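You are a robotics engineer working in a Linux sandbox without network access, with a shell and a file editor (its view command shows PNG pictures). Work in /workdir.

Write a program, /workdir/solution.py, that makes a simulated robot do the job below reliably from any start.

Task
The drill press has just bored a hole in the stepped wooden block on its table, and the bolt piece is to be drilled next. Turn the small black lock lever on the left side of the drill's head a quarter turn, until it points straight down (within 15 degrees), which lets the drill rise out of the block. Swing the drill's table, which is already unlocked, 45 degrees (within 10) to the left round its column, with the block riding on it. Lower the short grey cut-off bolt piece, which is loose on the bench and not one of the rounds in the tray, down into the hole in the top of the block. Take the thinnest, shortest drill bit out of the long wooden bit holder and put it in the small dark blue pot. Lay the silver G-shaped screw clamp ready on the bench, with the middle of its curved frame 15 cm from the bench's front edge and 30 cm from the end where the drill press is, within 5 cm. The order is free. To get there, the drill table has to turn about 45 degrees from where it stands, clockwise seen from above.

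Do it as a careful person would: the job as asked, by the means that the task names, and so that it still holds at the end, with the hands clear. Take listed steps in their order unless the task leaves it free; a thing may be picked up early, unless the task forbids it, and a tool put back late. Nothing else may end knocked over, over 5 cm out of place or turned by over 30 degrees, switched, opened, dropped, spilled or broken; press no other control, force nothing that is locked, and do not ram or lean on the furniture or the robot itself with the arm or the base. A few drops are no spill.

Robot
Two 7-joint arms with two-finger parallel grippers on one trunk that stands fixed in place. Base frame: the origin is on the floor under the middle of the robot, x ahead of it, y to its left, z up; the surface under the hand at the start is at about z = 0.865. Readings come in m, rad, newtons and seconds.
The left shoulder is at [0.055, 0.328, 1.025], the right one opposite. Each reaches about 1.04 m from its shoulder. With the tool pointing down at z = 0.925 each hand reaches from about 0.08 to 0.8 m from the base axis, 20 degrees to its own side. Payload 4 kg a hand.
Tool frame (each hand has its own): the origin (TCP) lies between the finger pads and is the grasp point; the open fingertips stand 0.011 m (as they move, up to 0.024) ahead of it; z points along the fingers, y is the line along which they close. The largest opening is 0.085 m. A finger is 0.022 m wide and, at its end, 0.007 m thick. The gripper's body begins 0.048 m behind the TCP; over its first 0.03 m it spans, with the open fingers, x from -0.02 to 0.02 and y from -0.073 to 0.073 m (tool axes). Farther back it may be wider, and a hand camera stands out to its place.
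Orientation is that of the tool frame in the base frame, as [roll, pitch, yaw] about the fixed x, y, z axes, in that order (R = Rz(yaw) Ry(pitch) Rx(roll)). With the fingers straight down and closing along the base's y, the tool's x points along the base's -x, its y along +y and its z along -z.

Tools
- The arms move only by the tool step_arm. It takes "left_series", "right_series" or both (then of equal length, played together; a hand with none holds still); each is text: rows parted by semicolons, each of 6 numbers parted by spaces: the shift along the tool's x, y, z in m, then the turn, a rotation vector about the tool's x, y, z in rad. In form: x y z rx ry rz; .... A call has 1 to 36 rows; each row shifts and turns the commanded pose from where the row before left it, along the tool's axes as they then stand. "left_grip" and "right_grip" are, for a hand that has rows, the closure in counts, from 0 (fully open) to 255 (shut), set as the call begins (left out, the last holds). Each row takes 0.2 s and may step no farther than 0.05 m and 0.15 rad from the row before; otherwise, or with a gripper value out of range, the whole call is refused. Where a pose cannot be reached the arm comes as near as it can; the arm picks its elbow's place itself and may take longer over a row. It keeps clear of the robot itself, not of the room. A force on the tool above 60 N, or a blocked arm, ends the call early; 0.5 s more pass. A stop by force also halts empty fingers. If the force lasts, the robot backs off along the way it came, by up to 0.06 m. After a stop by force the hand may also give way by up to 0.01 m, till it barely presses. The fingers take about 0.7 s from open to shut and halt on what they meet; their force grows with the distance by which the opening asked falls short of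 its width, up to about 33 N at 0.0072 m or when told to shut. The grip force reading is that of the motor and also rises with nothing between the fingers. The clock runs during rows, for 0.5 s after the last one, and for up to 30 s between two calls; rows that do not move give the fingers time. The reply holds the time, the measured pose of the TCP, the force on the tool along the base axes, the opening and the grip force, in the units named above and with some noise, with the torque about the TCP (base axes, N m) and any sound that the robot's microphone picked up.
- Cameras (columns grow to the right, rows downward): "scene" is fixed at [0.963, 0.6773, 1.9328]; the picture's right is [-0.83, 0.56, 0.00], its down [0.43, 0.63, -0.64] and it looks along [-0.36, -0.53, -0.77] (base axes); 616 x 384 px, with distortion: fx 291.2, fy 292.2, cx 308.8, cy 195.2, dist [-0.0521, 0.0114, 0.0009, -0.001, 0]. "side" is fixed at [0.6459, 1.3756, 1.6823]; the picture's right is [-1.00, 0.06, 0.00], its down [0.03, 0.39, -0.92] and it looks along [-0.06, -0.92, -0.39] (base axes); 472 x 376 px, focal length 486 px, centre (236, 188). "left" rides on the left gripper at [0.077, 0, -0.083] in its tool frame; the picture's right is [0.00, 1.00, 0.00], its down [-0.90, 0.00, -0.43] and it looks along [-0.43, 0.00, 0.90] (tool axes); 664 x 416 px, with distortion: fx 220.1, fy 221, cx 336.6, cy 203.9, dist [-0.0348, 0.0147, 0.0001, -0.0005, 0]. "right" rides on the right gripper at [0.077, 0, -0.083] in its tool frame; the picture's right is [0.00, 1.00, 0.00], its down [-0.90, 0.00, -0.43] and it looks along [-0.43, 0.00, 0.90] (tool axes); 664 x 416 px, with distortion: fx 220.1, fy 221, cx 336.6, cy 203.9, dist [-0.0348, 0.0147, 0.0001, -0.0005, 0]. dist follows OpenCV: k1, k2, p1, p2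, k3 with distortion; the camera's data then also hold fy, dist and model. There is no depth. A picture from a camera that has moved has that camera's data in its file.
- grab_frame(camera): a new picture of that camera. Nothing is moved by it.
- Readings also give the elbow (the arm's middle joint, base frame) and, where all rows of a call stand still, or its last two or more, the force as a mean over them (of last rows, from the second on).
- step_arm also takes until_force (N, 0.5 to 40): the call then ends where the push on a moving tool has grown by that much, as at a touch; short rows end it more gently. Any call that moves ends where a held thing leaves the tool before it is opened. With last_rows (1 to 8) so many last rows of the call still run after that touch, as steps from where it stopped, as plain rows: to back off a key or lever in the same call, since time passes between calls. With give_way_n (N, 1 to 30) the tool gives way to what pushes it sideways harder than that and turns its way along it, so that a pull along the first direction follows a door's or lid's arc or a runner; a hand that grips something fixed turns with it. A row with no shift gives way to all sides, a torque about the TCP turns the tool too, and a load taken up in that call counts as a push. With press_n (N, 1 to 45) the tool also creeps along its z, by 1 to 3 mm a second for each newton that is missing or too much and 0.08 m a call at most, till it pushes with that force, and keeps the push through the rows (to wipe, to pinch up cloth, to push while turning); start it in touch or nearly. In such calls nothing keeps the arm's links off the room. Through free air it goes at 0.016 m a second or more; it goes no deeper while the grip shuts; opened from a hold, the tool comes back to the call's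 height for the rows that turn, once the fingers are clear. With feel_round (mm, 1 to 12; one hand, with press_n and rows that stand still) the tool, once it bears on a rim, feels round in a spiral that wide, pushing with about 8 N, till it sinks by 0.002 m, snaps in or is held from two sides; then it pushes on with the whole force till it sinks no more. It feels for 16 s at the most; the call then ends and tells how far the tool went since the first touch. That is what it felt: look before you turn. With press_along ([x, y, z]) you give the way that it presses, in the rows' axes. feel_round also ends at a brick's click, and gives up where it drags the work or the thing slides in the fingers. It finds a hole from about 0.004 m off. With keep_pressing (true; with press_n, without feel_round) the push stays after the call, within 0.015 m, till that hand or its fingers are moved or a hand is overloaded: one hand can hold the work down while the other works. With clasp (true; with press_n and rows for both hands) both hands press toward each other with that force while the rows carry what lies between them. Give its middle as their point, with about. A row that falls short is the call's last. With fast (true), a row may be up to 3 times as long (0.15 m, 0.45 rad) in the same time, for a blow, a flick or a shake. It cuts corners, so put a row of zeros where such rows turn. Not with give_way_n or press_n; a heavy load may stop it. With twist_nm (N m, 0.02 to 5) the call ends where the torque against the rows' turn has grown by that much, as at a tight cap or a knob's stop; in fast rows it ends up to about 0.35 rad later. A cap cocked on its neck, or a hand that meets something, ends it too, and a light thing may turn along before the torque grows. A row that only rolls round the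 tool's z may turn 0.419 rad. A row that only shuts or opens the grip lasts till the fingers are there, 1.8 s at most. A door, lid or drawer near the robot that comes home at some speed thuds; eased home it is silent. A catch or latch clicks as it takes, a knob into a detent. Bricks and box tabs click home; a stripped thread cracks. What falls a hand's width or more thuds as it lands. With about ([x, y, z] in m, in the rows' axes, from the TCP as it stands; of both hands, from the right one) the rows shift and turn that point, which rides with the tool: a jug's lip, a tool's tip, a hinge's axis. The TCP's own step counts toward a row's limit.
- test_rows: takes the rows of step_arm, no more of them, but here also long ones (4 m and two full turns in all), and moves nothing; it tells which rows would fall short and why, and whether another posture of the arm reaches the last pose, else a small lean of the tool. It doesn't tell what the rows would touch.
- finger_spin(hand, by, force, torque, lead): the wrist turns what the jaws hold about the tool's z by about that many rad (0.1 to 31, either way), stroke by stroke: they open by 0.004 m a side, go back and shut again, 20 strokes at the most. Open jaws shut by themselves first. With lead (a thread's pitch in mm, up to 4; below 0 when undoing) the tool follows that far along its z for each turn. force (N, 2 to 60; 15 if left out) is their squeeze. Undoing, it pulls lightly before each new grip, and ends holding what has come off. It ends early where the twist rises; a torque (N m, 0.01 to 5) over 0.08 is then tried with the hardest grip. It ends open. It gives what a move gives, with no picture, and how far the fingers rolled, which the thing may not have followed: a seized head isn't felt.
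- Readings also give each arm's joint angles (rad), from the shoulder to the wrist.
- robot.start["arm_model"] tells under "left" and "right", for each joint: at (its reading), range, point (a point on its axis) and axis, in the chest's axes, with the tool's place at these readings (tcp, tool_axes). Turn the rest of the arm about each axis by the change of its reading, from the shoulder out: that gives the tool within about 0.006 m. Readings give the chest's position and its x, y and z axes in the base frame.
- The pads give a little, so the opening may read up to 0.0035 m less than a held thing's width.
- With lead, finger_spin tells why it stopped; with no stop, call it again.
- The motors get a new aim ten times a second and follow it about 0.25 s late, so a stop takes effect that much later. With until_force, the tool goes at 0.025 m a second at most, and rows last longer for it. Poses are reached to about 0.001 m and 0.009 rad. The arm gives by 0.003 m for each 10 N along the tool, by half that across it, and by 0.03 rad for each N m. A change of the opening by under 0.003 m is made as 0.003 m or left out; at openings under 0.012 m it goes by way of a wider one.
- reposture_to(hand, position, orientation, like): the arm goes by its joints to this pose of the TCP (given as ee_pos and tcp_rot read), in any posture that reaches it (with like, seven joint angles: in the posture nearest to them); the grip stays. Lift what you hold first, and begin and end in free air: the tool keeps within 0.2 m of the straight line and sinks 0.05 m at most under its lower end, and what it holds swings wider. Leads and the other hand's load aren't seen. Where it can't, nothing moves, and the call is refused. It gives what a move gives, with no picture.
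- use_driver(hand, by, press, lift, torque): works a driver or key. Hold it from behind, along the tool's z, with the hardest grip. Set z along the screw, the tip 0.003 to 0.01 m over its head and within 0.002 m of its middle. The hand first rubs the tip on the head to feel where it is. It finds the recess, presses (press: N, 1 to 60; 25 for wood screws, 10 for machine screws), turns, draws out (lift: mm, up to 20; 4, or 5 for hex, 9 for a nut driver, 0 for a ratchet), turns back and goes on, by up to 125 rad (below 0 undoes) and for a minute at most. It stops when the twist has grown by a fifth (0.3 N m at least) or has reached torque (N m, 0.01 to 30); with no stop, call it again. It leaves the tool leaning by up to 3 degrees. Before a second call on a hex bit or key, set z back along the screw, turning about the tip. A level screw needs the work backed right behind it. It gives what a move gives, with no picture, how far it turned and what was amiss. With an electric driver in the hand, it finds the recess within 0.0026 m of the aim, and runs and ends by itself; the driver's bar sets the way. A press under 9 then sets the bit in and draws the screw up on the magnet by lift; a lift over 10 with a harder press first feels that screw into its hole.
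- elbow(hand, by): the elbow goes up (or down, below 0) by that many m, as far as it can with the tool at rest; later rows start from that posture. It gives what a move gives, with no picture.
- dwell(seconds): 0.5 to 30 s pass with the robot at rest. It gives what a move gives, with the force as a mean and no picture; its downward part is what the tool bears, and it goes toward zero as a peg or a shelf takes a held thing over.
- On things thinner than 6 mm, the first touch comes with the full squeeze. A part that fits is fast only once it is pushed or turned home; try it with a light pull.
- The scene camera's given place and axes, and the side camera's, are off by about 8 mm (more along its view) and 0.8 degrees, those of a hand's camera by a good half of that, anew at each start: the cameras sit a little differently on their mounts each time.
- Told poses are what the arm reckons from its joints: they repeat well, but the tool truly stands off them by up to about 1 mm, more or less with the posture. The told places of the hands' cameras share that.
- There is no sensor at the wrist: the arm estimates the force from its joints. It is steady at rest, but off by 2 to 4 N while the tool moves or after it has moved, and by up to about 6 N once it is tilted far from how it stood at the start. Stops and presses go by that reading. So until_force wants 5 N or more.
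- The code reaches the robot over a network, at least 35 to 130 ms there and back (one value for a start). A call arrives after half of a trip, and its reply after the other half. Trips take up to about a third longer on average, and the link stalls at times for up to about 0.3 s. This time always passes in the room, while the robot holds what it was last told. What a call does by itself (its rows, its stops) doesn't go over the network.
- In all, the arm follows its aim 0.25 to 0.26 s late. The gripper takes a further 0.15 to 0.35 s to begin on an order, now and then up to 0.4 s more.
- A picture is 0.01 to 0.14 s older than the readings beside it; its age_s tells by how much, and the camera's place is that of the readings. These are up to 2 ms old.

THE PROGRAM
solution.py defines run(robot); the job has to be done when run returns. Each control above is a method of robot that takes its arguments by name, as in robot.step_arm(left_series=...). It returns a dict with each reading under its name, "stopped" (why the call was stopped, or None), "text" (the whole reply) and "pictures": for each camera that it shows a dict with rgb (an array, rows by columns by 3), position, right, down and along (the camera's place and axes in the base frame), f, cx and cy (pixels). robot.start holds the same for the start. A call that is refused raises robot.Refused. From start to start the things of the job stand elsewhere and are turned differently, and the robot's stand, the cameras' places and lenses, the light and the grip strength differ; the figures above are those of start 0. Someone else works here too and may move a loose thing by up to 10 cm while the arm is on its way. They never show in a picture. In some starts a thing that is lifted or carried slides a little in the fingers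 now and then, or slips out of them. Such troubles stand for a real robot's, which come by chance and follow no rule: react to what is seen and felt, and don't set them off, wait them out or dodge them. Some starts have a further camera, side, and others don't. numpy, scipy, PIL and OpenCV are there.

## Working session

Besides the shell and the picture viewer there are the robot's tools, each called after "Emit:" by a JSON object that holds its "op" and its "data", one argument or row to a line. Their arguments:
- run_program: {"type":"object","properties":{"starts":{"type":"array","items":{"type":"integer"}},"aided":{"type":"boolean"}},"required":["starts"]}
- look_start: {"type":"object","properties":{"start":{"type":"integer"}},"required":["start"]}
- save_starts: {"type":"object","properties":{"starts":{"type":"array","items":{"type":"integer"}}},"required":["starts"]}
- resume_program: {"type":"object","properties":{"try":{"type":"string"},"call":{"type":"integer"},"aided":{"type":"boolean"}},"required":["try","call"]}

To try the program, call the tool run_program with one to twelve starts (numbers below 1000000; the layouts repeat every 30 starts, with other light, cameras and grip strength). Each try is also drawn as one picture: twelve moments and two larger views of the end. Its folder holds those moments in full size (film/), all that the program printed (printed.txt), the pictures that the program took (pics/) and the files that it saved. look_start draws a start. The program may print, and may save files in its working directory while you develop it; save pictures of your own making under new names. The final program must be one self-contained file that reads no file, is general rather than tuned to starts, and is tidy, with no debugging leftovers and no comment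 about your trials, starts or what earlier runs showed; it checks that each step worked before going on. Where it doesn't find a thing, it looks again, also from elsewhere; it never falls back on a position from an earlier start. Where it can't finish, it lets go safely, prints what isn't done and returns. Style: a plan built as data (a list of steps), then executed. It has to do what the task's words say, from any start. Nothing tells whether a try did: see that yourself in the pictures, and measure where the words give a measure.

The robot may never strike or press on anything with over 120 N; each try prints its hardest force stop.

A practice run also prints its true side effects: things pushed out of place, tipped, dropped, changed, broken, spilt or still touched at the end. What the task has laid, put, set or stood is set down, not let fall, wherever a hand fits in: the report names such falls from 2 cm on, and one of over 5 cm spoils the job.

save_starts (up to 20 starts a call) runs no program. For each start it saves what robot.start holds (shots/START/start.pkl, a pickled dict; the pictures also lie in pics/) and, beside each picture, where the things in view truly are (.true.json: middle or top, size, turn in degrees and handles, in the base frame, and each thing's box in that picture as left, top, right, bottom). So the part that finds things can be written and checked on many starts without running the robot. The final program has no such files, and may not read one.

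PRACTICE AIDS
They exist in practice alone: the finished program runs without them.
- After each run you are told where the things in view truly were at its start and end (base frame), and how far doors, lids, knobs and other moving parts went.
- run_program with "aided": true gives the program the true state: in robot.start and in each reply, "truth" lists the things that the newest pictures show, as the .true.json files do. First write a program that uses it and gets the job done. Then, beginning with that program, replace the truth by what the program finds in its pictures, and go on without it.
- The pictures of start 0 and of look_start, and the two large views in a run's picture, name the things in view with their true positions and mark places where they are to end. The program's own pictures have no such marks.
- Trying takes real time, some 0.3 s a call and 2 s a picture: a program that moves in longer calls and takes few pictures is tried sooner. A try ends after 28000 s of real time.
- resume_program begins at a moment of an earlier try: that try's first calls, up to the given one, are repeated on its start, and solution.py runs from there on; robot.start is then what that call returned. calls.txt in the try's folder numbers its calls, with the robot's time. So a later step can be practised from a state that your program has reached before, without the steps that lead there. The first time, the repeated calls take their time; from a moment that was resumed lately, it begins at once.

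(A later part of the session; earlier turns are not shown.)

```bash
cd /workdir && awk -F'[][ ]' '$2>=104 && $2<=182' runs/043_start16/log.txt | grep -v "fit \|likeness\|look " | sed 's/ cpu.*//' | cut -c1-200 | head -120
```

```text
[104 225s] step l [ 0.6527 -0.0624  1.0821] F [1.3 2.7 0.3] w 0.0314 f0 {'left_grip': 160}  
[105 229s] step l [0.3224 0.0175 0.9519] F [ 0.3  3.2 -0.5] w 0.0314 f0   
[106 230s] step l [0.3231 0.0198 0.9526] F [0.2 3.  0. ] w 0.0314 f0   
[106 230s]   reach l 30 ways az -84 p 50 cost 0.0 q [ 0.2  0.2 -0.2  2.3  2.  -0.6 -1.1]
[108 231s]   recheck ok
[108 231s]   note bolt [ 0.328  -0.0327  0.865 ] 0.0  err [1.  0.3] true [ 0.327 -0.033  0.878] yaw 37.0 tilt 0
[109 236s] step l [ 0.3282 -0.0253  0.8991] F [0.7 2.3 0.1] w 0.0314 f0 {'until_force': 9}  
[111 237s]   recheck ok
[111 237s]   note bolt [ 0.3279 -0.0328  0.865 ] 0.0  err [0.9 0.2] true [ 0.327 -0.033  0.878] yaw 37.0 tilt 0
[112 240s] step l [ 0.3284 -0.0251  0.8992] F [0.8 2.4 0.1] w 0.0092 f28 {'left_grip': 255}  
[113 242s]   HELD bolt [-7.  0. 21.] vs foot [-0. -0. 14.] tilt 0 yaw 37.0 w 0.0092 T 
[113 242s] step l [ 0.3282 -0.0252  0.9443] F [0.8 2.2 0.7] w 0.0092 f28   
[114 244s]   HELD bolt [-83.  39. 107.] vs foot [ -40.    1. -101.] tilt 90 yaw 68.0 w 0.0000 T 
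[114 244s] step l [ 0.4856 -0.049   1.005 ] F [0.2 2.  0.7] w 0.0000 f20  stopped in row 6 (left hand): the held thing left the tool; the commanded pose is now the measured one {'stopped in row 6 (lef
[114 244s] TROUBLE the bolt slipped out of the fingers
[114 244s]   note bolt [ 0.4858 -0.0567  0.865 ] 0.0 FALLEN err [39.8 -0.7] true [ 0.446 -0.056  0.87 ] yaw 68.0 tilt 90
[115 245s] step l [ 0.4852 -0.0488  1.0051] F [0.5 2.3 0.4] w 0.0228 f0 {'left_grip': 185}  
[116 246s] step l [ 0.4861 -0.049   1.0501] F [-0.1  2.3  0.1] w 0.0228 f0   
[116 246s] ===== have the bolt within reach
[117 252s] step l [0.3226 0.6973 1.1754] F [ 1.8 -0.1  1.7] w 0.0228 f0   
[118 253s] step l [0.3241 0.6964 1.1748] F [ 1.7 -0.5  1.6] w 0.0228 f0   
[118 253s]   reach l 24 ways az 20 p 45 cost 0.0 q [-0.5 -0.1  0.9  1.8  2.5 -1.  -1.9]
[119 259s] step r [ 0.4254 -0.141   1.0219] F [ 0.  -1.1 -0.6] w 0.0000 f20   
[120 260s] step r [ 0.4258 -0.1422  1.022 ] F [-0.3 -0.9 -1. ] w 0.0000 f20   
[120 260s]   reach r 112 ways az 55 p 48 cost 0.0 q [ 2.2 -1.1  1.   2.3 -1.9 -1.   2.5]
[121 261s] step r [ 0.4258 -0.1422  1.022 ] F [-0.3 -0.9 -1.2] w 0.0851 f0 {'right_grip': 0}  
[124 266s] step r [ 0.3841 -0.0757  1.0218] F [ 0.1 -0.3 -2.7] w 0.0851 f0   
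[125 266s] step r [ 0.3837 -0.0753  1.0233] F [ 0.4  0.3 -2.3] w 0.0851 f0   
[125 266s]   reach r 112 ways az 11 p 48 cost 0.0 q [ 2.2 -0.1  1.1  2.2 -2.1 -0.7  1.5]
[127 267s]   sightings bolt n=2 -0.69@[ 0.463 -0.078  0.865] -0.72@[ 0.485 -0.071  0.865] -0.77@[ 0.494 -0.076  0.865]F
[127 267s]   sightings bolt n=2 0.08@[ 0.448 -0.058  0.865]F -0.22@[ 0.674 -0.159  0.896]F -0.23@[ 0.448 -0.062  0.865]
[127 267s]   note bolt [ 0.4478 -0.0575  0.865 ] 160.8 FALLEN err [ 1.8 -1.5] true [ 0.446 -0.056  0.87 ] yaw 68.0 tilt 90
[127 267s]   note block [ 0.6851 -0.1159  1.033 ] -45.2  err [ 3.1 -0.9] true [ 0.682 -0.115  1.009] yaw -135.0 tilt None
[127 267s]   note table [ 0.7825 -0.1997  0.865 ] -45.2  err [1.5 0.3] now 45.4
[127 267s]   best_hold bolt ('right', 7)
[127 267s]   note block [ 0.6851 -0.1159  1.033 ] -45.2  err [ 3.1 -0.9] true [ 0.682 -0.115  1.009] yaw -135.0 tilt None
[127 267s]   note table [ 0.7825 -0.1997  0.865 ] -45.2  err [1.5 0.3] now 45.4
[127 267s] ===== lower the bolt into the hole
[127 267s]   best_hold bolt ('right', 7)
[128 284s] step r [ 0.3836 -0.0753  1.0232] F [ 0.6  0.  -2.6] w 0.0317 f0 {'right_grip': 160}  
[129 286s] step r [ 0.3836 -0.0753  1.0232] F [ 0.6  0.  -2.4] w 0.0317 f0   
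[130 291s] repo r [0.3637 0.1261 1.1757] F [-1.7 -1.9 -1.4] w 0.0317 f0   
[131 295s] repo r [ 0.2631 -0.1951  1.0399] F [-0.4  0.3  0.4] w 0.0317 f0   
[131 295s]   reposture REPOSTURE right
[132 298s] step r [ 0.4647 -0.0634  0.9586] F [-1.2  0.9  0.8] w 0.0317 f0   
[133 299s] step r [ 0.4628 -0.0641  0.9594] F [-0.7  1.   0.7] w 0.0317 f0   
[133 299s]   reach r 10 ways az -19 p 97 cost 0.5 q [ 0.6  0.5  0.2  1.4 -0.2  1.3 -0.8]
[135 300s]   recheck ok
[135 300s]   note bolt [ 0.4468 -0.0571  0.865 ] 151.2 FALLEN err [ 0.8 -1.1] true [ 0.446 -0.056  0.87 ] yaw 68.0 tilt 90
[136 306s] step r [ 0.4539 -0.0606  0.8896] F [-1.   1.   0.1] w 0.0317 f0 {'until_force': 9}  
[138 307s]   recheck ok
[138 307s]   note bolt [ 0.4399 -0.0531  0.865 ] 157.0 FALLEN err [-6.1  2.9] true [ 0.446 -0.056  0.87 ] yaw 68.0 tilt 90
[139 310s] step r [ 0.4539 -0.0604  0.8901] F [-0.8  0.7  0. ] w 0.0092 f28 {'right_grip': 255}  
[140 312s]   HELD bolt [-7. -0. 22.] vs foot [18. -9. -0.] tilt 90 yaw 61.0 w 0.0092 T 
[140 312s] step r [ 0.454  -0.0607  0.9358] F [-1.2  0.   0.4] w 0.0092 f28   
[141 315s]   HELD bolt [-6.  0. 21.] vs foot [  9. -10.  15.] tilt 43 yaw 18.0 w 0.0092 T 
[141 315s] step r [ 0.658  -0.0885  1.0844] F [ 0.6  0.5 -3. ] w 0.0092 f28   
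[142 315s]   HELD bolt [-7.  0. 21.] vs foot [  9. -10.  15.] tilt 43 yaw 19.0 w 0.0092 T 
[142 315s] step r [ 0.6583 -0.0898  1.0856] F [ 0.2 -0.2 -4.1] w 0.0092 f28   
[142 315s]   reach r 24 ways az -45 p 7 cost 0.0 q [ 0.9  0.8  0.5  0.9  0.3  1.4 -1.3]
[143 316s]   HELD bolt [-7.  0. 22.] vs foot [ 10. -10.  14.] tilt 43 yaw 19.0 w 0.0092 T 
[144 316s]   HELD bolt [-7.  0. 22.] vs foot [ 10. -10.  14.] tilt 43 yaw 19.0 w 0.0092 T 
[144 316s]   note block [ 0.6832 -0.1151  1.033 ] -45.4  err [ 1.2 -0.1] true [ 0.682 -0.115  1.009] yaw -135.0 tilt None
[145 321s]   HELD bolt [-7.  0. 22.] vs foot [ 5. -5. 19.] tilt 17 yaw 12.0 w 0.0092 T 
[145 321s] step r [ 0.681  -0.113   1.0743] F [ 0.3  2.4 -2.9] w 0.0092 f28   
[146 322s]   HELD bolt [-7. -1. 22.] vs foot [ 5. -4. 19.] tilt 17 yaw 12.0 w 0.0092 T 
[146 322s] step r [ 0.6807 -0.1125  1.0633] F [ 0.4  1.2 -1.7] w 0.0092 f28 {'until_force': 6}  
[146 322s] TROUBLE the bolt does not meet the block where it should
[147 325s]   HELD bolt [-8.  0. 22.] vs foot [ 4. -4. 17.] tilt 17 yaw 12.0 w 0.0092 T 
[147 325s] step r [ 0.6163 -0.0482  1.1058] F [ 0.   1.2 -3.6] w 0.0092 f28   
[148 328s]   HELD bolt [-7. -0. 21.] vs foot [18.  6.  0.] tilt 89 yaw 106.0 w 0.0092 T 
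[148 328s] step r [ 0.5117 -0.0397  0.9352] F [-1.6  0.6 -1.3] w 0.0092 f28   
[149 329s]   HELD bolt [-8. -1. 21.] vs foot [18.  6.  0.] tilt 89 yaw 106.0 w 0.0092 T 
[149 329s] step r [ 0.5122 -0.0413  0.935 ] F [-0.3  1.4  0.9] w 0.0092 f28   
[149 329s]   reach r 40 ways az 17 p 97 cost 0.0 q [ 0.6  0.7  0.   1.2 -0.1  1.4 -0.2]
[150 331s]   HELD bolt [-8.  0. 20.] vs foot [18.  5.  1.] tilt 91 yaw 108.0 w 0.0092 T 
[150 331s] step r [ 0.5107 -0.0407  0.8953] F [-0.4 -0.9 -0.2] w 0.0092 f28 {'until_force': 9}  
[151 333s]   HELD bolt [-9. -1. 22.] vs foot [17.  6.  0.] tilt 91 yaw 108.0 w 0.0092 T 
[151 333s] step r [ 0.5118 -0.0403  0.8904] F [-1.5 -0.6 -0.6] w 0.0092 f28 {'until_force': 9}  
[151 333s]   note bolt [ 0.4972 -0.0339  0.865 ] 157.0 FALLEN err [-3.8  9.1] true [ 0.501 -0.043  0.87 ] yaw 108.0 tilt 91
[152 334s] step r [ 0.5118 -0.0403  0.8904] F [-1.6 -0.5 -0.4] w 0.0231 f0 {'right_grip': 185}  
[153 336s] step r [ 0.5112 -0.0407  0.9351] F [-0.4  1.  -0.2] w 0.0231 f0   
[153 336s] ===== have the bolt within reach
[154 339s] step r [ 0.4401 -0.1207  1.0226] F [-1.8 -0.1 -0.8] w 0.0231 f0   
[155 340s] step r [ 0.4391 -0.1191  1.0217] F [-0.7 -0.7 -0.4] w 0.0231 f0   
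[155 340s]   reach r 112 ways az 56 p 48 cost 0.0 q [-0.4  0.1 -0.5  2.2 -0.9  0.6  1.5]
[156 342s] step r [ 0.4391 -0.1192  1.0218] F [-0.7 -0.7 -0.4] w 0.0851 f0 {'right_grip': 0}  
[159 347s] step r [ 0.396  -0.0553  1.0223] F [ 0.1 -0.3 -1.8] w 0.0851 f0   
[160 348s] step r [ 0.3955 -0.0552  1.022 ] F [-0.3 -0.2 -2.1] w 0.0851 f0   
[160 348s]   reach r 112 ways az 12 p 48 cost 0.0 q [-0.9 -0.5 -1.4  2.2 -0.5  0.4 -0.1]
[162 349s]   sightings bolt n=2 0.16@[ 0.503 -0.043  0.865]F -0.14@[ 0.491 -0.046  0.865] -0.75@[ 0.476 -0.019  0.865]
[162 349s]   note bolt [ 0.5029 -0.0427  0.865 ] 19.1 FALLEN err [1.9 0.3] true [ 0.501 -0.043  0.87 ] yaw 107.0 tilt 90
[162 349s]   note block [ 0.6832 -0.1151  1.033 ] -45.4  err [ 1.2 -0.1] true [ 0.682 -0.115  1.009] yaw -135.0 tilt None
[162 349s]   note table [ 0.7825 -0.1997  0.865 ] -45.2  err [1.5 0.3] now 45.4
[162 349s]   best_hold bolt ('right', 7)
[162 349s]   note block [ 0.6832 -0.1151  1.033 ] -45.4  err [ 1.2 -0.1] true [ 0.682 -0.115  1.009] yaw -135.0 tilt None
[162 349s]   note table [ 0.7825 -0.1997  0.865 ] -45.2  err [1.5 0.3] now 45.4
[162 349s] ===== lower the bolt into the hole
[162 349s]   best_hold bolt ('right', 7)
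[163 360s] step r [ 0.3955 -0.0552  1.0221] F [-0.2 -0.1 -2.1] w 0.0320 f0 {'right_grip': 160}  
[164 364s] step r [ 0.3017 -0.1312  1.0216] F [-0.3  0.5 -1.8] w 0.0320 f0   
[165 366s] step r [ 0.3168 -0.1665  1.0407] F [-0.2  0.1  0.1] w 0.0320 f0   
[166 368s] step r [ 0.519  -0.0364  0.9583] F [-0.8 -1.1  1.2] w 0.0320 f0   
[166 368s]   reach r 10 ways az 19 p 97 cost 0.5 q [ 0.2  0.9 -0.8  1.1  0.5  1.5 -0.6]
[168 369s]   recheck ok
[168 369s]   note bolt [ 0.5033 -0.0428  0.865 ] 16.9 FALLEN err [2.3 0.2] true [ 0.501 -0.043  0.87 ] yaw 107.0 tilt 90
[169 375s] step r [ 0.512  -0.0409  0.8906] F [0.2 0.6 0.9] w 0.0320 f0 {'until_force': 9}  
[171 376s]   recheck ok
[171 376s]   note bolt [ 0.5023 -0.0424  0.865 ] 17.7 FALLEN err [1.3 0.6] true [ 0.501 -0.043  0.87 ] yaw 107.0 tilt 90
[172 378s] step r [ 0.5121 -0.0408  0.8911] F [0.1 0.8 0.9] w 0.0096 f28 {'right_grip': 255}  
[173 380s]   HELD bolt [-9. -1. 23.] vs foot [11.  4. -0.] tilt 90 yaw 108.0 w 0.0096 T 
[173 380s] step r [ 0.5119 -0.0413  0.9366] F [-0.1 -0.2 -1.3] w 0.0096 f28   
[174 382s]   HELD bolt [-9. -1. 23.] vs foot [11.  4. -0.] tilt 90 yaw 108.0 w 0.0096 T 
[174 382s] step r [ 0.4951 -0.0522  1.0167] F [-0.1 -0.5 -0.8] w 0.0096 f28   
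[175 386s]   HELD bolt [-9.  0. 23.] vs foot [ 5. -6.  9.] tilt 43 yaw 13.0 w 0.0096 T 
[175 386s] step r [ 0.6568 -0.0883  1.084 ] F [ 0.2  0.3 -1.7] w 0.0096 f28   
[176 387s]   HELD bolt [-8.  0. 23.] vs foot [ 6. -6.  9.] tilt 43 yaw 14.0 w 0.0096 T 
[176 387s] step r [ 0.6554 -0.0878  1.0864] F [ 0.9  1.1 -3. ] w 0.0096 f28   
[176 387s]   reach r 24 ways az -45 p 7 cost 0.0 q [ 0.5  0.8 -0.4  0.9  1.   1.6 -1.6]
[177 388s]   HELD bolt [-9. -0. 23.] vs foot [ 6. -6.  9.] tilt 43 yaw 14.0 w 0.0096 T 
```

```bash
cd /workdir && awk -F'[][ ]' '$2>=105 && $2<=205' runs/043_start22/log.txt | grep -v "likeness\|look " | sed 's/ cpu.*//' | cut -c1-190 | grep -v "sightings\|recheck" | head -130
```

```text
[105 232s] step l [ 0.628  -0.1751  0.8994] F [-0.5  0.3 -0.9] w 0.0315 f0 {'until_force': 9}  
[107 234s]   fit 0.93 d=[1.4 1.3 0. ] 0.0
[107 234s]   fit 0.87 d=[-2.6 -0.9  0. ] 0.0
[107 234s]   note bolt [ 0.6308 -0.1817  0.865 ] 0.0  err [-2.2  0.3] true [ 0.633 -0.182  0.878] yaw 48.0 tilt 0
[108 236s] step l [ 0.6279 -0.175   0.8998] F [-0.6  0.3 -0.9] w 0.0095 f28 {'left_grip': 255}  
[109 239s]   HELD bolt [-7.  0. 22.] vs foot [ 0. -1. 14.] tilt 0 yaw 47.0 w 0.0095 T 
[109 239s] step l [ 0.6279 -0.1757  0.9443] F [-0.2 -1.1 -2.1] w 0.0095 f29   
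[110 241s]   HELD bolt [-7.  0. 21.] vs foot [ 0. -1. 14.] tilt 0 yaw 47.0 w 0.0095 T 
[110 241s] step l [ 0.5949 -0.1198  1.02  ] F [-0.8 -0.2 -0.2] w 0.0095 f29   
[111 243s]   HELD bolt [-8. -0. 22.] vs foot [ 1. -1. 13.] tilt 0 yaw 47.0 w 0.0095 T 
[111 243s] step l [ 0.7115 -0.1862  1.0856] F [-1.  -0.7 -1. ] w 0.0095 f29   
[112 244s]   HELD bolt [-7. -0. 22.] vs foot [ 1. -1. 14.] tilt 1 yaw 47.0 w 0.0095 T 
[112 244s] step l [ 0.7115 -0.1843  1.0849] F [-0.3 -0.9 -1.6] w 0.0095 f28   
[112 244s]   reach l 24 ways az -60 p 50 cost 0.0 q [ 0.4  1.1 -1.4  0.4  1.1  1.2  0.2]
[113 245s]   HELD bolt [-6. -0. 22.] vs foot [ 1. -1. 14.] tilt 1 yaw 47.0 w 0.0095 T 
[114 245s]   HELD bolt [-6. -0. 22.] vs foot [ 1. -1. 14.] tilt 1 yaw 47.0 w 0.0095 T 
[114 245s]   fit 0.70 d=[-0.4  1.2  0. ] 0.5
[114 245s]   note block [ 0.7301 -0.2167  1.033 ] -43.8  err [-0.9  0.3] true [ 0.731 -0.217  1.009] yaw -134.0 tilt None
[115 248s]   HELD bolt [-7. -0. 21.] vs foot [-1.  3. 14.] tilt 18 yaw 46.0 w 0.0095 T 
[115 248s] step l [ 0.7183 -0.1947  1.0713] F [ 0.6 -1.8 -2.7] w 0.0095 f28   
[116 250s]   HELD bolt [-7. -0. 22.] vs foot [-1.  3. 13.] tilt 19 yaw 46.0 w 0.0095 T 
[116 250s] step l [ 0.7171 -0.1952  1.0655] F [-0.9 -1.6 -0.4] w 0.0095 f29 {'until_force': 6} stopped in row 6 (left hand): the force on the tool changed by as much as was asked; the comman
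[117 258s]   HELD bolt [-7. -0. 22.] vs foot [-1.  2. 14.] tilt 16 yaw 46.0 w 0.0095 T 
[117 258s] step l [ 0.7204 -0.1997  1.0638] F [ 0.5 -1.2 -1.2] w 0.0095 f28 {'until_force': 12}  
[118 266s]   HELD bolt [-8. -0. 22.] vs foot [-0.  1. 13.] tilt 6 yaw 46.0 w 0.0095 T 
[118 266s] step l [ 0.7219 -0.2022  1.0665] F [-0.8 -0.7 -1. ] w 0.0095 f29 {'until_force': 12}  
[119 274s]   HELD bolt [-7. -1. 21.] vs foot [ 1. -1. 14.] tilt 1 yaw 46.0 w 0.0095 T 
[119 274s] step l [ 0.7225 -0.2054  1.063 ] F [-1.3 -0.3 -1.1] w 0.0095 f29 {'until_force': 12} stopped in row 35 (left hand): the force on the tool changed by as much as was asked; the comm
[119 274s]   note block [ 0.7256 -0.2106  1.033 ] -43.8  err [-1.4  1.4] true [ 0.727 -0.212  1.009] yaw -137.0 tilt None
[120 275s]   HELD bolt [-7. -1. 22.] vs foot [ 1. -2. 13.] tilt 0 yaw 46.0 w 0.0095 T 
[120 275s] step l [ 0.7221 -0.2039  1.0779] F [-0.2 -1.2 -2.9] w 0.0095 f29   
[121 277s]   HELD bolt [-7. -0. 22.] vs foot [ 1. -1. 14.] tilt 1 yaw 46.0 w 0.0095 T 
[121 277s] step l [ 0.6927 -0.1506  1.1564] F [-0.9  0.3 -0.5] w 0.0095 f29   
[122 278s]   HELD bolt [-7. -0. 21.] vs foot [ 1. -1. 14.] tilt 1 yaw 46.0 w 0.0095 T 
[122 278s] step l [ 0.7058 -0.1789  1.0855] F [ 0.1 -0.9 -0.5] w 0.0095 f29   
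[123 279s]   HELD bolt [-7. -0. 21.] vs foot [ 1. -1. 14.] tilt 1 yaw 46.0 w 0.0095 T 
[123 279s] step l [ 0.7064 -0.1775  1.0847] F [ 1.  -2.1 -0.7] w 0.0095 f28   
[123 279s]   reach l 24 ways az -60 p 50 cost 0.0 q [ 0.3  1.2 -1.7  0.5  1.4  1.3  0.1]
[124 280s]   HELD bolt [-7. -1. 21.] vs foot [ 1. -1. 14.] tilt 1 yaw 46.0 w 0.0095 T 
[125 280s]   HELD bolt [-7. -1. 21.] vs foot [ 1. -1. 14.] tilt 1 yaw 46.0 w 0.0095 T 
[125 280s]   fit 0.73 d=[ 1.5 -1.   0. ] -3.0
[125 280s]   note block [ 0.7271 -0.2117  1.033 ] -46.8  err [-0.9  0.3] true [ 0.728 -0.212  1.009] yaw -137.0 tilt None
[126 283s]   HELD bolt [-7. -1. 22.] vs foot [-1.  3. 14.] tilt 19 yaw 45.0 w 0.0095 T 
[126 283s] step l [ 0.7141 -0.1896  1.0713] F [-0.7 -2.2 -0.7] w 0.0095 f29   
[127 285s]   HELD bolt [-7.  0. 21.] vs foot [-2.  3. 13.] tilt 20 yaw 45.0 w 0.0095 T 
[127 285s] step l [ 0.7148 -0.1894  1.0653] F [-0.2 -1.5  4.7] w 0.0095 f28 {'until_force': 6}  
[128 293s]   HELD bolt [-7.  0. 21.] vs foot [-2.  2. 14.] tilt 16 yaw 45.0 w 0.0091 T 
[128 293s] step l [ 0.7171 -0.1966  1.0654] F [ 2.  -2.6  6.7] w 0.0091 f29 {'until_force': 12}  
[129 301s]   HELD bolt [-7. -0. 21.] vs foot [-0.  1. 15.] tilt 5 yaw 46.0 w 0.0095 T 
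[129 301s] step l [ 0.7178 -0.1992  1.0671] F [ 0.7 -2.3  6.7] w 0.0095 f29 {'until_force': 12}  
[130 309s]   HELD bolt [-7. -1. 22.] vs foot [ 1. -1. 14.] tilt 1 yaw 46.0 w 0.0091 T 
[130 309s] step l [ 0.719  -0.2017  1.068 ] F [ 1.2 -1.9 13.9] w 0.0091 f29 {'until_force': 12}  
[131 309s]   HELD bolt [-7.  0. 21.] vs foot [ 0. -1. 14.] tilt 1 yaw 46.0 w 0.0091 T 
[131 309s] step l [ 0.7189 -0.2013  1.0678] F [ 1.1 -1.7 14.4] w 0.0091 f28 {'until_force': 12}  
[131 309s]   note block [ 0.7226 -0.2078  1.033 ] -46.8  err [-4.4  6.2] true [ 0.727 -0.214  1.009] yaw -138.0 tilt None
[132 311s]   HELD bolt [-6. -0. 21.] vs foot [ 1. -1. 15.] tilt 2 yaw 46.0 w 0.0091 T 
[132 311s] step l [ 0.7195 -0.201   1.068 ] F [ 0.7 -0.2  0.7] w 0.0091 f28   
[133 312s]   HELD bolt [-7.  0. 21.] vs foot [ 1. -1. 14.] tilt 1 yaw 46.0 w 0.0091 T 
[133 312s] step l [ 0.7037 -0.1756  1.0848] F [ 0.8 -1.6 -2.4] w 0.0091 f29   
[134 314s]   HELD bolt [-7. -1. 21.] vs foot [ 1. -0. 15.] tilt 1 yaw 46.0 w 0.0091 T 
[134 314s] step l [ 0.7043 -0.174   1.0853] F [-0.5 -1.9 -2.2] w 0.0091 f29   
[134 314s]   reach l 24 ways az -60 p 50 cost 0.0 q [ 0.3  1.2 -1.7  0.6  1.3  1.3  0.1]
[135 315s]   HELD bolt [-7. -1. 21.] vs foot [ 1. -0. 15.] tilt 1 yaw 46.0 w 0.0091 T 
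[136 315s]   HELD bolt [-7. -1. 21.] vs foot [ 1. -0. 15.] tilt 1 yaw 46.0 w 0.0091 T 
[136 315s]   fit 0.70 d=[ 3.6 -5.8  0. ] -1.1
[136 315s]   note block [ 0.7262 -0.2136  1.033 ] -47.9  err [-0.8  0.4] true [ 0.727 -0.214  1.009] yaw -138.0 tilt None
[137 318s]   HELD bolt [-7. -0. 21.] vs foot [-2.  3. 14.] tilt 17 yaw 45.0 w 0.0091 T 
[137 318s] step l [ 0.7137 -0.1917  1.0712] F [ 0.1 -2.1 -1.4] w 0.0091 f28   
[138 320s]   HELD bolt [-7. -0. 21.] vs foot [-2.  3. 14.] tilt 17 yaw 45.0 w 0.0091 T 
[138 320s] step l [ 0.7138 -0.1916  1.065 ] F [ 0.7 -0.1  3.4] w 0.0091 f29 {'until_force': 6}  
[139 328s]   HELD bolt [-7. -0. 21.] vs foot [-1.  3. 14.] tilt 16 yaw 45.0 w 0.0091 T 
[139 328s] step l [ 0.7157 -0.1979  1.065 ] F [ 2.3 -3.   6. ] w 0.0091 f29 {'until_force': 12}  
[140 336s]   HELD bolt [-6. -0. 20.] vs foot [-0.  1. 15.] tilt 4 yaw 45.0 w 0.0091 T 
[140 336s] step l [ 0.7167 -0.2     1.0666] F [ 1.2 -3.4  6.2] w 0.0091 f29 {'until_force': 12}  
[141 344s]   HELD bolt [-6.  0. 20.] vs foot [ 0. -1. 15.] tilt 2 yaw 45.0 w 0.0091 T 
[141 344s] step l [ 0.7182 -0.2025  1.0677] F [ 0.5 -0.9 13.3] w 0.0091 f29 {'until_force': 12}  
[142 344s]   HELD bolt [-6.  0. 21.] vs foot [ 0. -1. 15.] tilt 2 yaw 45.0 w 0.0091 T 
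[142 344s] step l [ 0.7179 -0.2023  1.0676] F [-0.3 -0.7 13.1] w 0.0091 f29 {'until_force': 12}  
[142 344s]   note block [ 0.7219 -0.2089  1.033 ] -47.9  err [-5.1  6.1] true [ 0.727 -0.215  1.009] yaw -138.0 tilt None
[143 346s]   HELD bolt [-7.  0. 20.] vs foot [ 0. -1. 15.] tilt 3 yaw 45.0 w 0.0091 T 
[143 346s] step l [ 0.7183 -0.202   1.0679] F [-0.5 -1.   0.4] w 0.0091 f29   
[143 346s] TROUBLE the bolt does not go into the hole
[144 348s]   HELD bolt [-7.  0. 21.] vs foot [ 1. -1. 15.] tilt 3 yaw 45.0 w 0.0091 T 
[144 348s] step l [ 0.687  -0.147   1.1452] F [ 0.9 -1.5 -0.4] w 0.0091 f28   
[145 350s]   HELD bolt [-7. -0. 21.] vs foot [ 0. -1. 15.] tilt 2 yaw 21.0 w 0.0091 T 
[145 350s] step l [ 0.5428 -0.1258  0.9452] F [-0.6 -1.7 -0.7] w 0.0091 f28   
[146 351s]   HELD bolt [-7. -0. 21.] vs foot [ 0. -1. 15.] tilt 2 yaw 21.0 w 0.0091 T 
[146 351s] step l [ 0.5442 -0.1269  0.9451] F [-1.6 -1.1 -1.4] w 0.0091 f29   
[146 351s]   reach l 120 ways az -84 p 50 cost 0.0 q [-0.1  1.4 -1.7  1.4  1.3  1.1  0.1]
[147 354s]   HELD bolt [-6.  0. 21.] vs foot [-0. -2. 14.] tilt 2 yaw 21.0 w 0.0091 T 
[147 354s] step l [ 0.5433 -0.1251  0.9066] F [ 0.  -0.6 -0.7] w 0.0091 f29 {'until_force': 9}  
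[148 356s]   HELD bolt [-7.  0. 20.] vs foot [-0. -1. 15.] tilt 3 yaw 21.0 w 0.0091 T 
[148 356s] step l [ 0.5435 -0.1262  0.8988] F [0.  0.  1.1] w 0.0091 f29 {'until_force': 9}  
[148 356s]   note bolt [ 0.5443 -0.1331  0.865 ] 0.0  err [0.3 0.9] true [ 0.544 -0.134  0.879] yaw 21.0 tilt 3
[149 357s] step l [ 0.5433 -0.126   0.8979] F [ 0.  -0.5 -0.8] w 0.0231 f0 {'left_grip': 185}  
[150 358s] step l [ 0.5434 -0.1253  0.9434] F [-0.4 -1.3 -1.9] w 0.0231 f0   
[150 358s] ===== have the bolt within reach
[151 365s] step l [0.4487 0.7176 1.1723] F [ 0.6  0.7 -1.2] w 0.0231 f0   
[152 366s] step l [0.4549 0.7157 1.1756] F [ 1.3  0.7 -1.8] w 0.0231 f0   
[152 366s]   reach l 24 ways az 50 p 45 cost 0.0 q [-1.6  0.9 -2.   1.6  1.5  1.5 -1.1]
[153 371s] step r [ 0.4684 -0.2045  1.0222] F [0.1 0.4 0.9] w 0.0000 f23   
[154 372s] step r [ 0.4706 -0.2065  1.0222] F [0.2 2.8 0.6] w 0.0000 f23   
[154 372s]   reach r 112 ways az 44 p 48 cost 0.0 q [ 2.1 -1.1  1.   2.2 -1.8 -1.1  2.5]
[155 374s] step r [ 0.4706 -0.2065  1.0222] F [0.2 2.8 0.5] w 0.0847 f0 {'right_grip': 0}  
[158 378s] step r [ 0.4403 -0.1329  1.0225] F [-0.5 -1.9 -0.7] w 0.0847 f0   
[159 379s] step r [ 0.4407 -0.1326  1.0224] F [-0.3 -1.1  1.5] w 0.0847 f0   
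[159 379s]   reach r 112 ways az 0 p 48 cost 0.0 q [ 2.5 -0.2  1.5  2.2 -1.9 -0.9  1.4]
[161 380s]   note bolt [ 0.5423 -0.1302  0.865 ] 0.0  err [-1.7  3.8] true [ 0.544 -0.134  0.878] yaw 21.0 tilt 0
[161 380s]   note block [ 0.7235 -0.207   1.033 ] -48.9  err [-3.5  8. ] true [ 0.727 -0.215  1.009] yaw -138.0 tilt None
[161 380s]   note table [ 0.8296 -0.299   0.865 ] -45.2  err [-1.4  1. ] now 44.5
[161 380s]   best_hold bolt ('right', 50)
[161 380s]   note block [ 0.7219 -0.2089  1.033 ] -47.9  err [-5.1  6.1] true [ 0.727 -0.215  1.009] yaw -138.0 tilt None
[161 380s]   note table [ 0.8296 -0.299   0.865 ] -44.2  err [-1.4  1. ] now 44.5
[161 380s] ===== lower the bolt into the hole
[161 380s]   best_hold bolt ('right', 50)
[162 387s] step r [ 0.4407 -0.1328  1.0223] F [-0.5 -1.3  1.5] w 0.0315 f0 {'right_grip': 160}  
[163 391s] step r [ 0.2279 -0.2435  1.1023] F [ 0.9 -1.5  1.2] w 0.0315 f0   
[164 393s] step r [ 0.2863 -0.2116  1.0321] F [ 0.8 -2.8 -1.8] w 0.0315 f0   
[165 395s] step r [ 0.5008 -0.0974  0.9529] F [ 1.2 -4.2 -1.4] w 0.0315 f0   
[165 395s]   reach r 30 ways az -36 p 50 cost 0.0 q [ 1.3  0.6  0.6  1.8 -2.6 -0.8  1.4]
[167 396s]   fit 1.00 d=[1.8 0.1 0. ] 0.0
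[167 396s]   fit 0.94 d=[-0.2 -0.3  0. ] 0.0
[167 396s]   note bolt [ 0.5439 -0.1304  0.865 ] 0.0  err [-0.1  3.6] true [ 0.544 -0.134  0.878] yaw 21.0 tilt 0
[168 402s] step r [ 0.538  -0.1261  0.8993] F [ 0.7 -2.2  0.1] w 0.0315 f0 {'until_force': 9}  
[170 403s]   fit 0.94 d=[-1.7 -0.6  0. ] 0.0
[170 403s]   fit 0.89 d=[2.3 1.3 0. ] 0.0
[170 403s]   note bolt [ 0.5445 -0.1297  0.865 ] 0.0  err [0.5 4.3] true [ 0.544 -0.134  0.878] yaw 21.0 tilt 0
[171 406s] step r [ 0.5379 -0.126   0.8995] F [ 1.  -2.2  0.1] w 0.0091 f28 {'right_grip': 255}  
[172 408s]   HELD bolt [-6.  3. 22.] vs foot [ 0. -3. 14.] tilt 0 yaw 21.0 w 0.0091 T 
[172 408s] step r [ 0.5378 -0.1263  0.9439] F [-0.2 -3.8 -2.5] w 0.0091 f29   
```

```bash
cd /workdir && sed -n 1,431p p1_arm.py
```

```text
# ---------------------------------------------------------------- arms

FULL_OPENING = 0.085
CAMERA_PLACE = np.array([0.077, 0.0, -0.083])
CAMERA_TILT = 25.5
HAND_BALLS = np.array([  # x, y, z in tool axes, radius
    [0, 0, -0.080, 0.034], [0, 0, -0.112, 0.041], [0, 0, -0.150, 0.044], [0, 0, -0.195, 0.048],
    [0, 0, -0.250, 0.060], [0.086, 0.006, -0.098, 0.022], [0.086, -0.006, -0.098, 0.022],
    [0.062, 0.026, -0.152, 0.028], [0.062, -0.026, -0.152, 0.028],
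    [-0.036, 0.010, -0.097, 0.021], [-0.036, -0.010, -0.097, 0.021],
    [-0.036, 0.010, -0.117, 0.021], [-0.036, -0.010, -0.117, 0.021]])
FINGER_BALLS, LINK_BALLS = 6, 10
DETOURS = ((0, 0, 0), (0.08, 0.02, 0), (0.18, 0.05, 0), (0, 0.12, 0), (0.08, 0.24, 0), (0, 0, 0.1))  # up, home, back


def fingertip_reach(opening):
    """How far the fingertips stand ahead of the TCP."""
    return 0.024 - 0.013 * (opening / FULL_OPENING) ** 2


def hand_balls(opening):
    """Balls that cover the hand, those of the fingers first."""
    half, tip = opening / 2, fingertip_reach(opening)
    finger = np.array([[0, half + 0.003, tip - 0.010, 0.011], [0, half + 0.005, tip - 0.028, 0.012],
                       [0, half + 0.016, tip - 0.050, 0.019], [0, 0.044 + 0.25 * half, -0.064, 0.022]])
    both = np.stack([finger, finger * [1, -1, 1, 1]], 1).reshape(-1, 4)
    return np.vstack([both, HAND_BALLS])


class Chain:
    """Kinematics of one arm, for many postures at a time."""

    def __init__(self, start, hand):
        model = start["arm_model"][hand]
        origin, axes = np.array(start["chest position"]), np.array(start["chest axes"])
        self.at = np.array(model["at"])
        self.low, self.high = np.array(model["range"]).T
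        self.points = origin + np.array(model["point"] + [model["tcp"]]) @ axes
        self.axes = unit(np.array(model["axis"]) @ axes)
        self.tool = Rotation.from_matrix((np.array(model["tool_axes"]) @ axes).T).as_matrix()
        self.cross = np.array([np.cross(axis, -np.eye(3)) for axis in self.axes])
        lengths = norm(np.diff(self.points, axis=0))
        self.arm_length, self.hand_length = lengths[1:5].sum(), lengths[5:].sum()

    def slack(self, place, axes):
        """How much farther the wrist could be from the shoulder than it is in this pose."""
        return self.arm_length - norm(place - self.hand_length * axes[..., 2] - self.points[1])

    def forward(self, q):
        """Points on the joints' axes and the TCP, the joints' axes, and the tool's axes."""
        change = np.atleast_2d(q) - self.at
        rotation = np.tile(np.eye(3), (len(change), 1, 1))
        points, axes = [np.tile(self.points[0], (len(change), 1))], []
        for i, cross in enumerate(self.cross):
            angle = change[:, i, None, None]
            axes.append(rotation @ self.axes[i])
            rotation = rotation @ (np.eye(3) + np.sin(angle) * cross + (1 - np.cos(angle)) * (cross @ cross))
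            points.append(points[-1] + rotation @ (self.points[i + 1] - self.points[i]))
        return np.stack(points, 1), np.stack(axes, 1), rotation @ self.tool

    def solve(self, place, axes, q, rounds):
        """Least-norm inverse kinematics from the postures q; also gives what is left to go."""
        for done in range(rounds + 1):
            points, joint_axes, tool = self.forward(q)
            swing = Rotation.from_matrix(axes @ np.swapaxes(tool, 1, 2)).as_rotvec()
            error = np.hstack([place - points[:, 7], 0.3 * swing])
            if done == rounds:
                return q, norm(error)
            rates = np.concatenate([np.cross(joint_axes, points[:, 7:] - points[:, :7]), 0.3 * joint_axes], 2)
            damping = (2e-5 + 0.1 * norm(error) ** 2)[:, None, None] * np.eye(6)
            step = rates @ np.linalg.solve(np.swapaxes(rates, 1, 2) @ rates + damping, error[..., None])
            q = np.clip(q + step[..., 0], self.low + 0.04, self.high - 0.04)

    def follow(self, q, place, axes, steps):
        """Postures along straight tool paths from q to these poses, and whether they get there."""
        points, _, tool = self.forward(q)
        swing = turn_between(tool, axes)
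        path, reached = [], np.ones(len(q), bool)
        for part in np.linspace(0, 1, steps + 1)[1:]:
            q, left = self.solve(points[:, 7] + part * (place - points[:, 7]), tool @ turn(part * swing), q, 4)
            reached &= (left < 0.001) & (np.delete(np.minimum(q - self.low, self.high - q), 3, 1).min(1) > 0.06)
            path.append(q)
        return np.stack(path, 1), reached

    def balls(self, q, opening):
        """Centres and radii of balls that cover the hand and the moving links."""
        points, axes, tool = self.forward(q)
        hand = hand_balls(opening)
        shoulder, elbow, wrist = points[:, 1], points[:, 3], points[:, 5]
        links = [(wrist + side * 0.025 * axes[:, 5], 0.058) for side in (-1, 1)]
        links += [(wrist + part * (elbow - wrist), 0.065) for part in (0.25, 0.5, 0.75)]
        links += [(elbow + side * 0.025 * axes[:, 3], 0.07) for side in (-1, 1)]
        links += [(elbow + part * (shoulder - elbow), 0.07) for part in (0.2, 0.4, 0.6)]
        centres = points[:, 7:] + hand[:, :3] @ np.swapaxes(tool, 1, 2)
        return (np.concatenate([centres, np.stack([c for c, _ in links], 1)], 1),
                np.r_[hand[:, 3], [r for _, r in links]])


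@dataclass
class Way:
    """One way to do a move: a first pose, further poses joined by straight lines, and a cost."""
    poses: list
    cost: float = 0.0
    note: object = None


@dataclass(eq=False)
class Hold:
    """How a thing sits in the fingers. Its foot and the balls that cover it are given in the tool's axes.

    The thing stands as it should when the hand has this pitch. Each of the grasps that give this
    hold is the foot's place and the hand's azimuth in the thing's own frame, the hand's tilt, and a cost.
    """
    name: str
    width: float
    foot: np.ndarray
    pitch: float
    balls: np.ndarray
    grasps: list
    cost: float = 0.0
    foot_is_free: bool = True

    def pose(self, point, azimuth, tilt=0.0):
        """The tool's pose that has the thing's foot at this point."""
        axes = aim(azimuth, self.pitch + tilt)
        return point - axes @ self.foot, axes


@dataclass
class Limits:
    """The fingers' opening along a way, what they and their load may touch, what they hold, the least gap,
    the poses that the arm should be able to go on to, and whether the other arm is out of the way by then."""
    opening: float = None
    touch: tuple = ()
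    hold: Hold = None
    margin: float = 0.004
    onward: tuple = ()
    alone: bool = False


class Arm:
    """One arm: plans postures that keep clear of the room's solids, and carries them out."""

    def __init__(self, cell, hand):
        self.cell, self.hand = cell, hand
        self.chain = Chain(cell.robot.start, hand)
        self.side = 1.0 if hand == "left" else -1.0
        self.shoulder = self.chain.points[1]
        self.hold = None
        self.random = np.random.default_rng(0)
        self.mount = Mount()

    def read(self, name):
        return np.array(self.cell.reading[f"{self.hand}_{name}"], float)

    q = property(lambda self: self.read("joint angles"))
    place = property(lambda self: self.read("ee_pos"))
    axes = property(lambda self: Rotation.from_euler("xyz", self.read("tcp_rot")).as_matrix())
    opening = property(lambda self: float(self.read("grip_width")))
    other = property(lambda self: self.cell.arms[HANDS[self.hand == "left"]])
    foot = property(lambda self: self.place + self.axes @ self.hold.foot)
    has_slipped = property(lambda self: self.hold is not None and self.opening < self.hold.width / 2)

    def clearance(self, q, limits=Limits()):
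        """Least gap between the arm in these postures and the room or the other arm."""
        shape, q = q.shape[:-1], q.reshape(-1, 7)
        hold = limits.hold or self.hold
        load = hold.balls if hold else np.zeros((0, 4))
        centres, radii = self.chain.balls(q, self.opening if limits.opening is None else limits.opening)
        points, _, tool = self.chain.forward(q)
        centres = np.concatenate([points[:, 7:] + load[:, :3] @ np.swapaxes(tool, 1, 2), centres], 1)
        radii = np.r_[load[:, 3], radii]
        parts = {name: slice(len(load) + FINGER_BALLS, None) for name in limits.touch}
        parts.update({"tools": slice(-LINK_BALLS, None), self.hand: slice(2 - LINK_BALLS)})
        gap = np.full(len(q), 0.1)
        for name, solids in self.cell.room.items():
            part = parts.get(name, slice(None))
            for solid in solids:
                gap = np.minimum(gap, (solid.distance(centres[:, part]) - radii[part]).min(1))
        for centre, radius in () if limits.alone else self.other.body():
            gap = np.minimum(gap, (norm(centres - centre) - radii).min(1) - radius - 0.02)
        return gap.reshape(shape)

    def body(self):
        centres, radii = self.chain.balls(self.q, self.opening)
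        return list(zip(centres[0], radii))

    def strain(self, path):
        """Cost of paths for nearing the joints' ends, a straight wrist or a twisted arm."""
        room = np.minimum(path - self.chain.low, self.chain.high - path)
        room[..., 3] = np.minimum(3 * (path[..., 3] - self.chain.low[3]), 2 * (self.chain.high[3] - path[..., 3]))
        cost = 4 * np.maximum(0.4 - room, 0).sum(-1) + np.maximum(0.25 - np.abs(path[..., 5]), 0)
        cost += 0.08 * (path[..., [0, 2, 4, 6]] ** 2).sum(-1)
        return cost.max(1) + 0.3 * np.abs(np.diff(path, axis=1, prepend=path[:, :1])).max((1, 2))

    def seeds(self, places):
        """Random elbow-up postures that face these places."""
        q = np.array([0, 0.5, 0, 1.6, 0, 0.4, 0]) + self.random.normal(size=(len(places), 7)) * [
            0.4, 0.3, 0.7, 0.2, 0.9, 0.8, 1.0]
        q[:, 0] += np.radians(bearing(places - self.shoulder)) * self.chain.axes[0, 2]
        return np.clip(q, self.chain.low + 0.1, self.chain.high - 0.1)

    def trace(self, q, courses):
        """Postures along straight lines from each of q through its own list of poses, and whether they get there."""
        path, good = np.broadcast_to(q, (len(courses), 7))[:, None], np.ones(len(courses), bool)
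        for poses in zip(*courses):
            places, axes = map(np.array, zip(*poses))
            points, _, tool = self.chain.forward(path[:, -1])
            swings = norm(turn_between(tool, axes))
            length = max(norm(places - points[:, 7]).max() / 0.025, swings.max() / 0.12)
            leg, reached = self.chain.follow(path[:, -1], places, axes, int(min(length, 22)) + 1)
            path, good = np.concatenate([path, leg], 1), good & reached & (swings < 2.7)
        return path, good

    def price(self, q, ways, limits):
        """What it costs to go each way from its own first posture; infinite where it can't be done."""
        path, good = self.trace(q, [way.poses[1:] for way in ways])
        gap = np.full(len(ways), -1.0)
        if good.any():
            gap[good] = self.clearance(path[good], limits).min(1)
        cost = self.strain(path) + 60 * np.maximum(0.025 - gap, 0) + [way.cost for way in ways]
        good = gap > limits.margin
        if limits.onward and good.any():
            ahead, gets_there = self.trace(path[good, -1], [limits.onward] * good.sum())
            cost[good] += np.where(gets_there, 0.3 * self.strain(ahead), 4)
        return np.where(good, cost, np.inf)

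    def rate(self, ways, limits):
        """For each way that this arm can go, in whatever posture, its cost, itself and its first posture."""
        tries = int(np.clip(400 // len(ways), 6, 40))
        places, axes = (np.repeat(part, tries, 0) for part in zip(*(way.poses[0] for way in ways)))
        q = self.seeds(places)
        q[::tries] = self.q
        q, left = self.chain.solve(places, axes, q, 25)
        which, q = np.flatnonzero(left < 0.001) // tries, q[left < 0.001]
        if not len(q):
            return []
        cost = self.price(q, [ways[k] for k in which], limits) + 0.25 * np.abs(q - self.q).max(1)
        best = {}
        for i in np.argsort(cost)[:np.isfinite(cost).sum()]:
            best.setdefault(which[i], (float(cost[i]), ways[which[i]], q[i]))
        return list(best.values())

    def rank(self, ways, limits):
        """The few best ways, rated."""
        ways = [way for way in ways if all(self.chain.slack(*pose) > 0 for pose in way.poses)]
        ways, best = sorted(ways, key=lambda way: way.cost), []
        for first in range(0, len(ways), 50):
            if best and best[0][0] < ways[first].cost + 0.6:
                break
            best = sorted(best + self.rate(ways[first:first + 50], limits), key=lambda rated: rated[0])[:6]
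        return best

    def detours(self, pose):
        """The pose itself, then poses above it, nearer to the shoulder and back along the fingers."""
        place, axes = pose
        home = unit(at_height(self.shoulder - place, 0))
        return [(place + up * UP + back * home - out * axes[:, 2], axes) for up, back, out in DETOURS]

    def keeps_clear(self, path, margin):
        """Whether paths keep this gap, or near their ends as much of it as they can; also gives their gaps."""
        gap = self.clearance(path)
        tcp = self.chain.forward(path.reshape(-1, 7))[0][:, 7].reshape(len(path), -1, 3)
        ramps = [gap[:, [end]] + 0.2 * norm(tcp - tcp[:, [end]]) - 0.003 for end in (0, -1)]
        return (gap >= np.minimum(margin, np.minimum(*ramps))).all(1), gap

    def trip(self, ways, limits, detours):
        """The cheapest clear course of straight lines from here into one of the ways: its cost, poses and way."""
        trips = [([leave, enter, way.poses[0]], way) for way in ways for leave, enter in
                 product(self.detours((self.place, self.axes))[:detours], self.detours(way.poses[0])[:detours])]
        lead, good = self.trace(self.q, [course for course, _ in trips])
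        trips, lead = [trip for trip, reached in zip(trips, good) if reached], lead[good]
        if not trips:
            return np.inf, None, None
        clear, gap = self.keeps_clear(lead, 0.012)
        length = [norm(np.diff([self.place] + [place for place, _ in course], axis=0)).sum() for course, _ in trips]
        cost = self.price(lead[:, -1], [way for _, way in trips], limits) + 0.3 * self.strain(lead)
        cost += np.array(length) + 40 * np.maximum(np.minimum(gap[:, [0, -1]].min(1), 0.04) - gap.min(1), 0)
        cost[~clear] = np.inf
        return cost.min(), *trips[cost.argmin()]

    def swing_is_clear(self, first, second):
        """Whether the joints can run straight from one posture to another."""
        parts = np.linspace(0, 1, int(np.abs(second - first).max() / 0.05) + 3)[:, None]
        path = first + parts * (second - first)
        tcp = self.chain.forward(path)[0][:, 7]
        return (norm(tcp - tcp[0] - parts * (tcp[-1] - tcp[0])).max() < 0.16
                and tcp[:, 2].min() > min(tcp[0, 2], tcp[-1, 2]) - 0.035 and self.keeps_clear(path[None], 0.07)[0][0])

    def route(self, goal):
        """Postures that lead from here to the goal by clear swings of the joints, or none."""
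        here = self.q
        if self.swing_is_clear(here, goal):
            return [goal]
        parts = self.random.uniform(size=(1200, 1))
        spread = self.random.normal(size=(1200, 7)) * self.random.uniform(0.1, 0.7, (1200, 1))
        stops = np.clip(here + parts * (goal - here) + spread, self.chain.low + 0.2, self.chain.high - 0.2)
        nodes = np.vstack([here, goal, stops[self.clearance(stops) > 0.085][:100]])
        lengths = norm(nodes[:, None] - nodes) + 0.8
        checked = set()
        for _ in range(400):
            before = dijkstra(lengths, indices=1, return_predecessors=True)[1]
            if before[0] < 0:
                break
            chain = [0]
            while chain[-1] != 1:
                chain.append(before[chain[-1]])
            for a, b in zip(chain, chain[1:]):
                if (a, b) not in checked and not self.swing_is_clear(nodes[a], nodes[b]):
                    lengths[a, b] = lengths[b, a] = 0
                    break
                checked.add((a, b))
            else:
                return list(nodes[chain[1:]])
        return []

    def swing(self, posture):
        """Go to a posture by the joints; False if the robot refuses."""
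        points, _, tool = self.chain.forward(posture)
        try:
            reply = self.cell.call("reposture_to", hand=self.hand, position=points[0, 7].tolist(), like=posture.tolist(),
                                   orientation=Rotation.from_matrix(tool[0]).as_euler("xyz").tolist())
        except self.cell.robot.Refused:
            return False
        if reply["stopped"]:
            raise Trouble(f"the {self.hand} arm was stopped: {reply['stopped']}")
        return True

    def reposture(self, ways, limits):
        """Draw back into free air, and there swing the joints to a posture that suits one of the ways."""
        exits = self.detours((self.place, self.axes))
        path, good = self.trace(self.q, [[pose] for pose in exits])
        clear, gap = self.keeps_clear(path, 0.012)
        self.glide(exits[np.where(good & clear, gap[:, -1], -1).argmax()], contact=True)
        entries = [Way([pose, *way.poses], way.cost) for way in ways for pose in self.detours(way.poses[0])[1:]]
        postures = [(cost - 30 * self.clearance(q[None])[0], q) for cost, _, q in self.rank(entries, limits)]
        for _, posture in sorted(postures, key=lambda pair: pair[0])[:3]:
            stops = self.route(posture)
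            if stops and all(self.swing(stop) for stop in stops):
                return

    def reach(self, ways, limits):
        """Go to the first pose of the best of these ways that can be got to, and give that way."""
        for leeway in (6.0 if self.hold else 2.5, 6.0, 30.0, 30.0):
            ranked = self.rank(ways, limits)
            if not ranked:
                continue
            best = [way for _, way, _ in ranked]
            for detours, extra in ((1, 1.2), (len(DETOURS), leeway)):
                cost, course, way = self.trip(best, limits, detours)
                if cost < ranked[0][0] + extra:
                    with suppress(NoWay):
                        for pose in course:
                            if pose is course[-1] or norm(pose[0] - self.place) > 0.004:
                                self.glide(pose)
                        return way
                    break
            else:
                self.reposture(best, limits)
        raise NoWay(f"the {self.hand} arm finds no clear way")

    def step(self, rows, opening=None, **options):
        options[f"{self.hand}_series"] = ";".join(" ".join(f"{v:.5f}" for v in row) for row in rows)
        if opening is not None:
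            options[f"{self.hand}_grip"] = int(round(255 * np.clip(1 - opening / FULL_OPENING, 0, 1)))
        return self.cell.call("step_arm", **options)

    def glide(self, *poses, pace=0.035, contact=False, **options):
        """Move the tool in straight lines through the poses, by at most pace in a row; True if nothing stopped it.

        Unless contact is expected, falling short of the last pose is trouble.
        """
        place, axes, rows = self.place, self.axes, []
        for goal, goal_axes in poses:
            swing = turn_between(axes, goal_axes)
            count = int(max(norm(goal - place) / pace, norm(swing) / min(0.13, 5 * pace))) + 1
            rows += [np.r_[(goal - place) @ axes @ turn(swing * k / count), swing] / count for k in range(count)]
            place, axes = goal, goal_axes
        for first in range(0, len(rows), 36):
            stopped = self.step(rows[first:first + 36], **options)["stopped"]
            if stopped:
                break
        if self.hold and "left the tool" in (stopped or ""):
            return self.glide(poses[-1], pace=pace, contact=contact, **options)
        if not contact and (norm(self.place - place) > 0.012 or norm(turn_between(self.axes, axes)) > 0.08):
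            raise Trouble(f"the {self.hand} arm was stopped: {stopped}") if stopped else NoWay("a pose is out of reach")
        return not stopped

    def shift(self, by, **options):
        return self.glide((self.place + by, self.axes), contact=True, **options)

    def feel(self, pose, force, pace=0.004):
        """Move slowly to a pose, or till something is touched; gives how far the tool still is from it."""
        self.glide(pose, pace=pace, contact=True, until_force=force)
        return norm(self.place - pose[0])

    def grip(self, opening):
        """Set the fingers' opening, and give the opening that they come to."""
        if abs(self.opening - opening) > 0.002 or not opening:
            self.step([np.zeros(6)], opening)
        return self.opening

    def look(self):
        """A new picture from this hand's camera."""
        self.cell.call("dwell", seconds=0.5)
        picture = self.cell.call("grab_frame", camera=self.hand)["pictures"][self.hand]
        shot = Shot(picture, self.mount, (self.place, self.axes), self.opening, self.other.body())
        self.mount.add(shot)
        return shot

    def observe(self, ways):
        self.reach(ways, VIEWING)
        if not self.hold:
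            self.grip(FULL_OPENING)
        return self.look()


VIEWING = Limits(FULL_OPENING, margin=0.02)


def vantages(target, distance, azimuth, pitch, leeway=1.0):
    """Ways to get a hand's camera to see the target from about this distance, along about this direction."""
    ways = []
    for scale, aside, steeper in product((1, 0.85, 1.2, 1.45), (0, -15, 15, -35, 35, -60, 60), (0, -12, 12, 25)):
        sight = azimuth + leeway * aside, pitch + leeway * steeper
        axes = aim(sight[0], sight[1] - CAMERA_TILT + 6)
        camera = target - scale * distance * aim(*sight)[:, 2]
        ways.append(Way([(camera - axes @ CAMERA_PLACE, axes)], 4 * abs(scale - 1) + abs(aside) / 30 + abs(steeper) / 14))
    return ways
```

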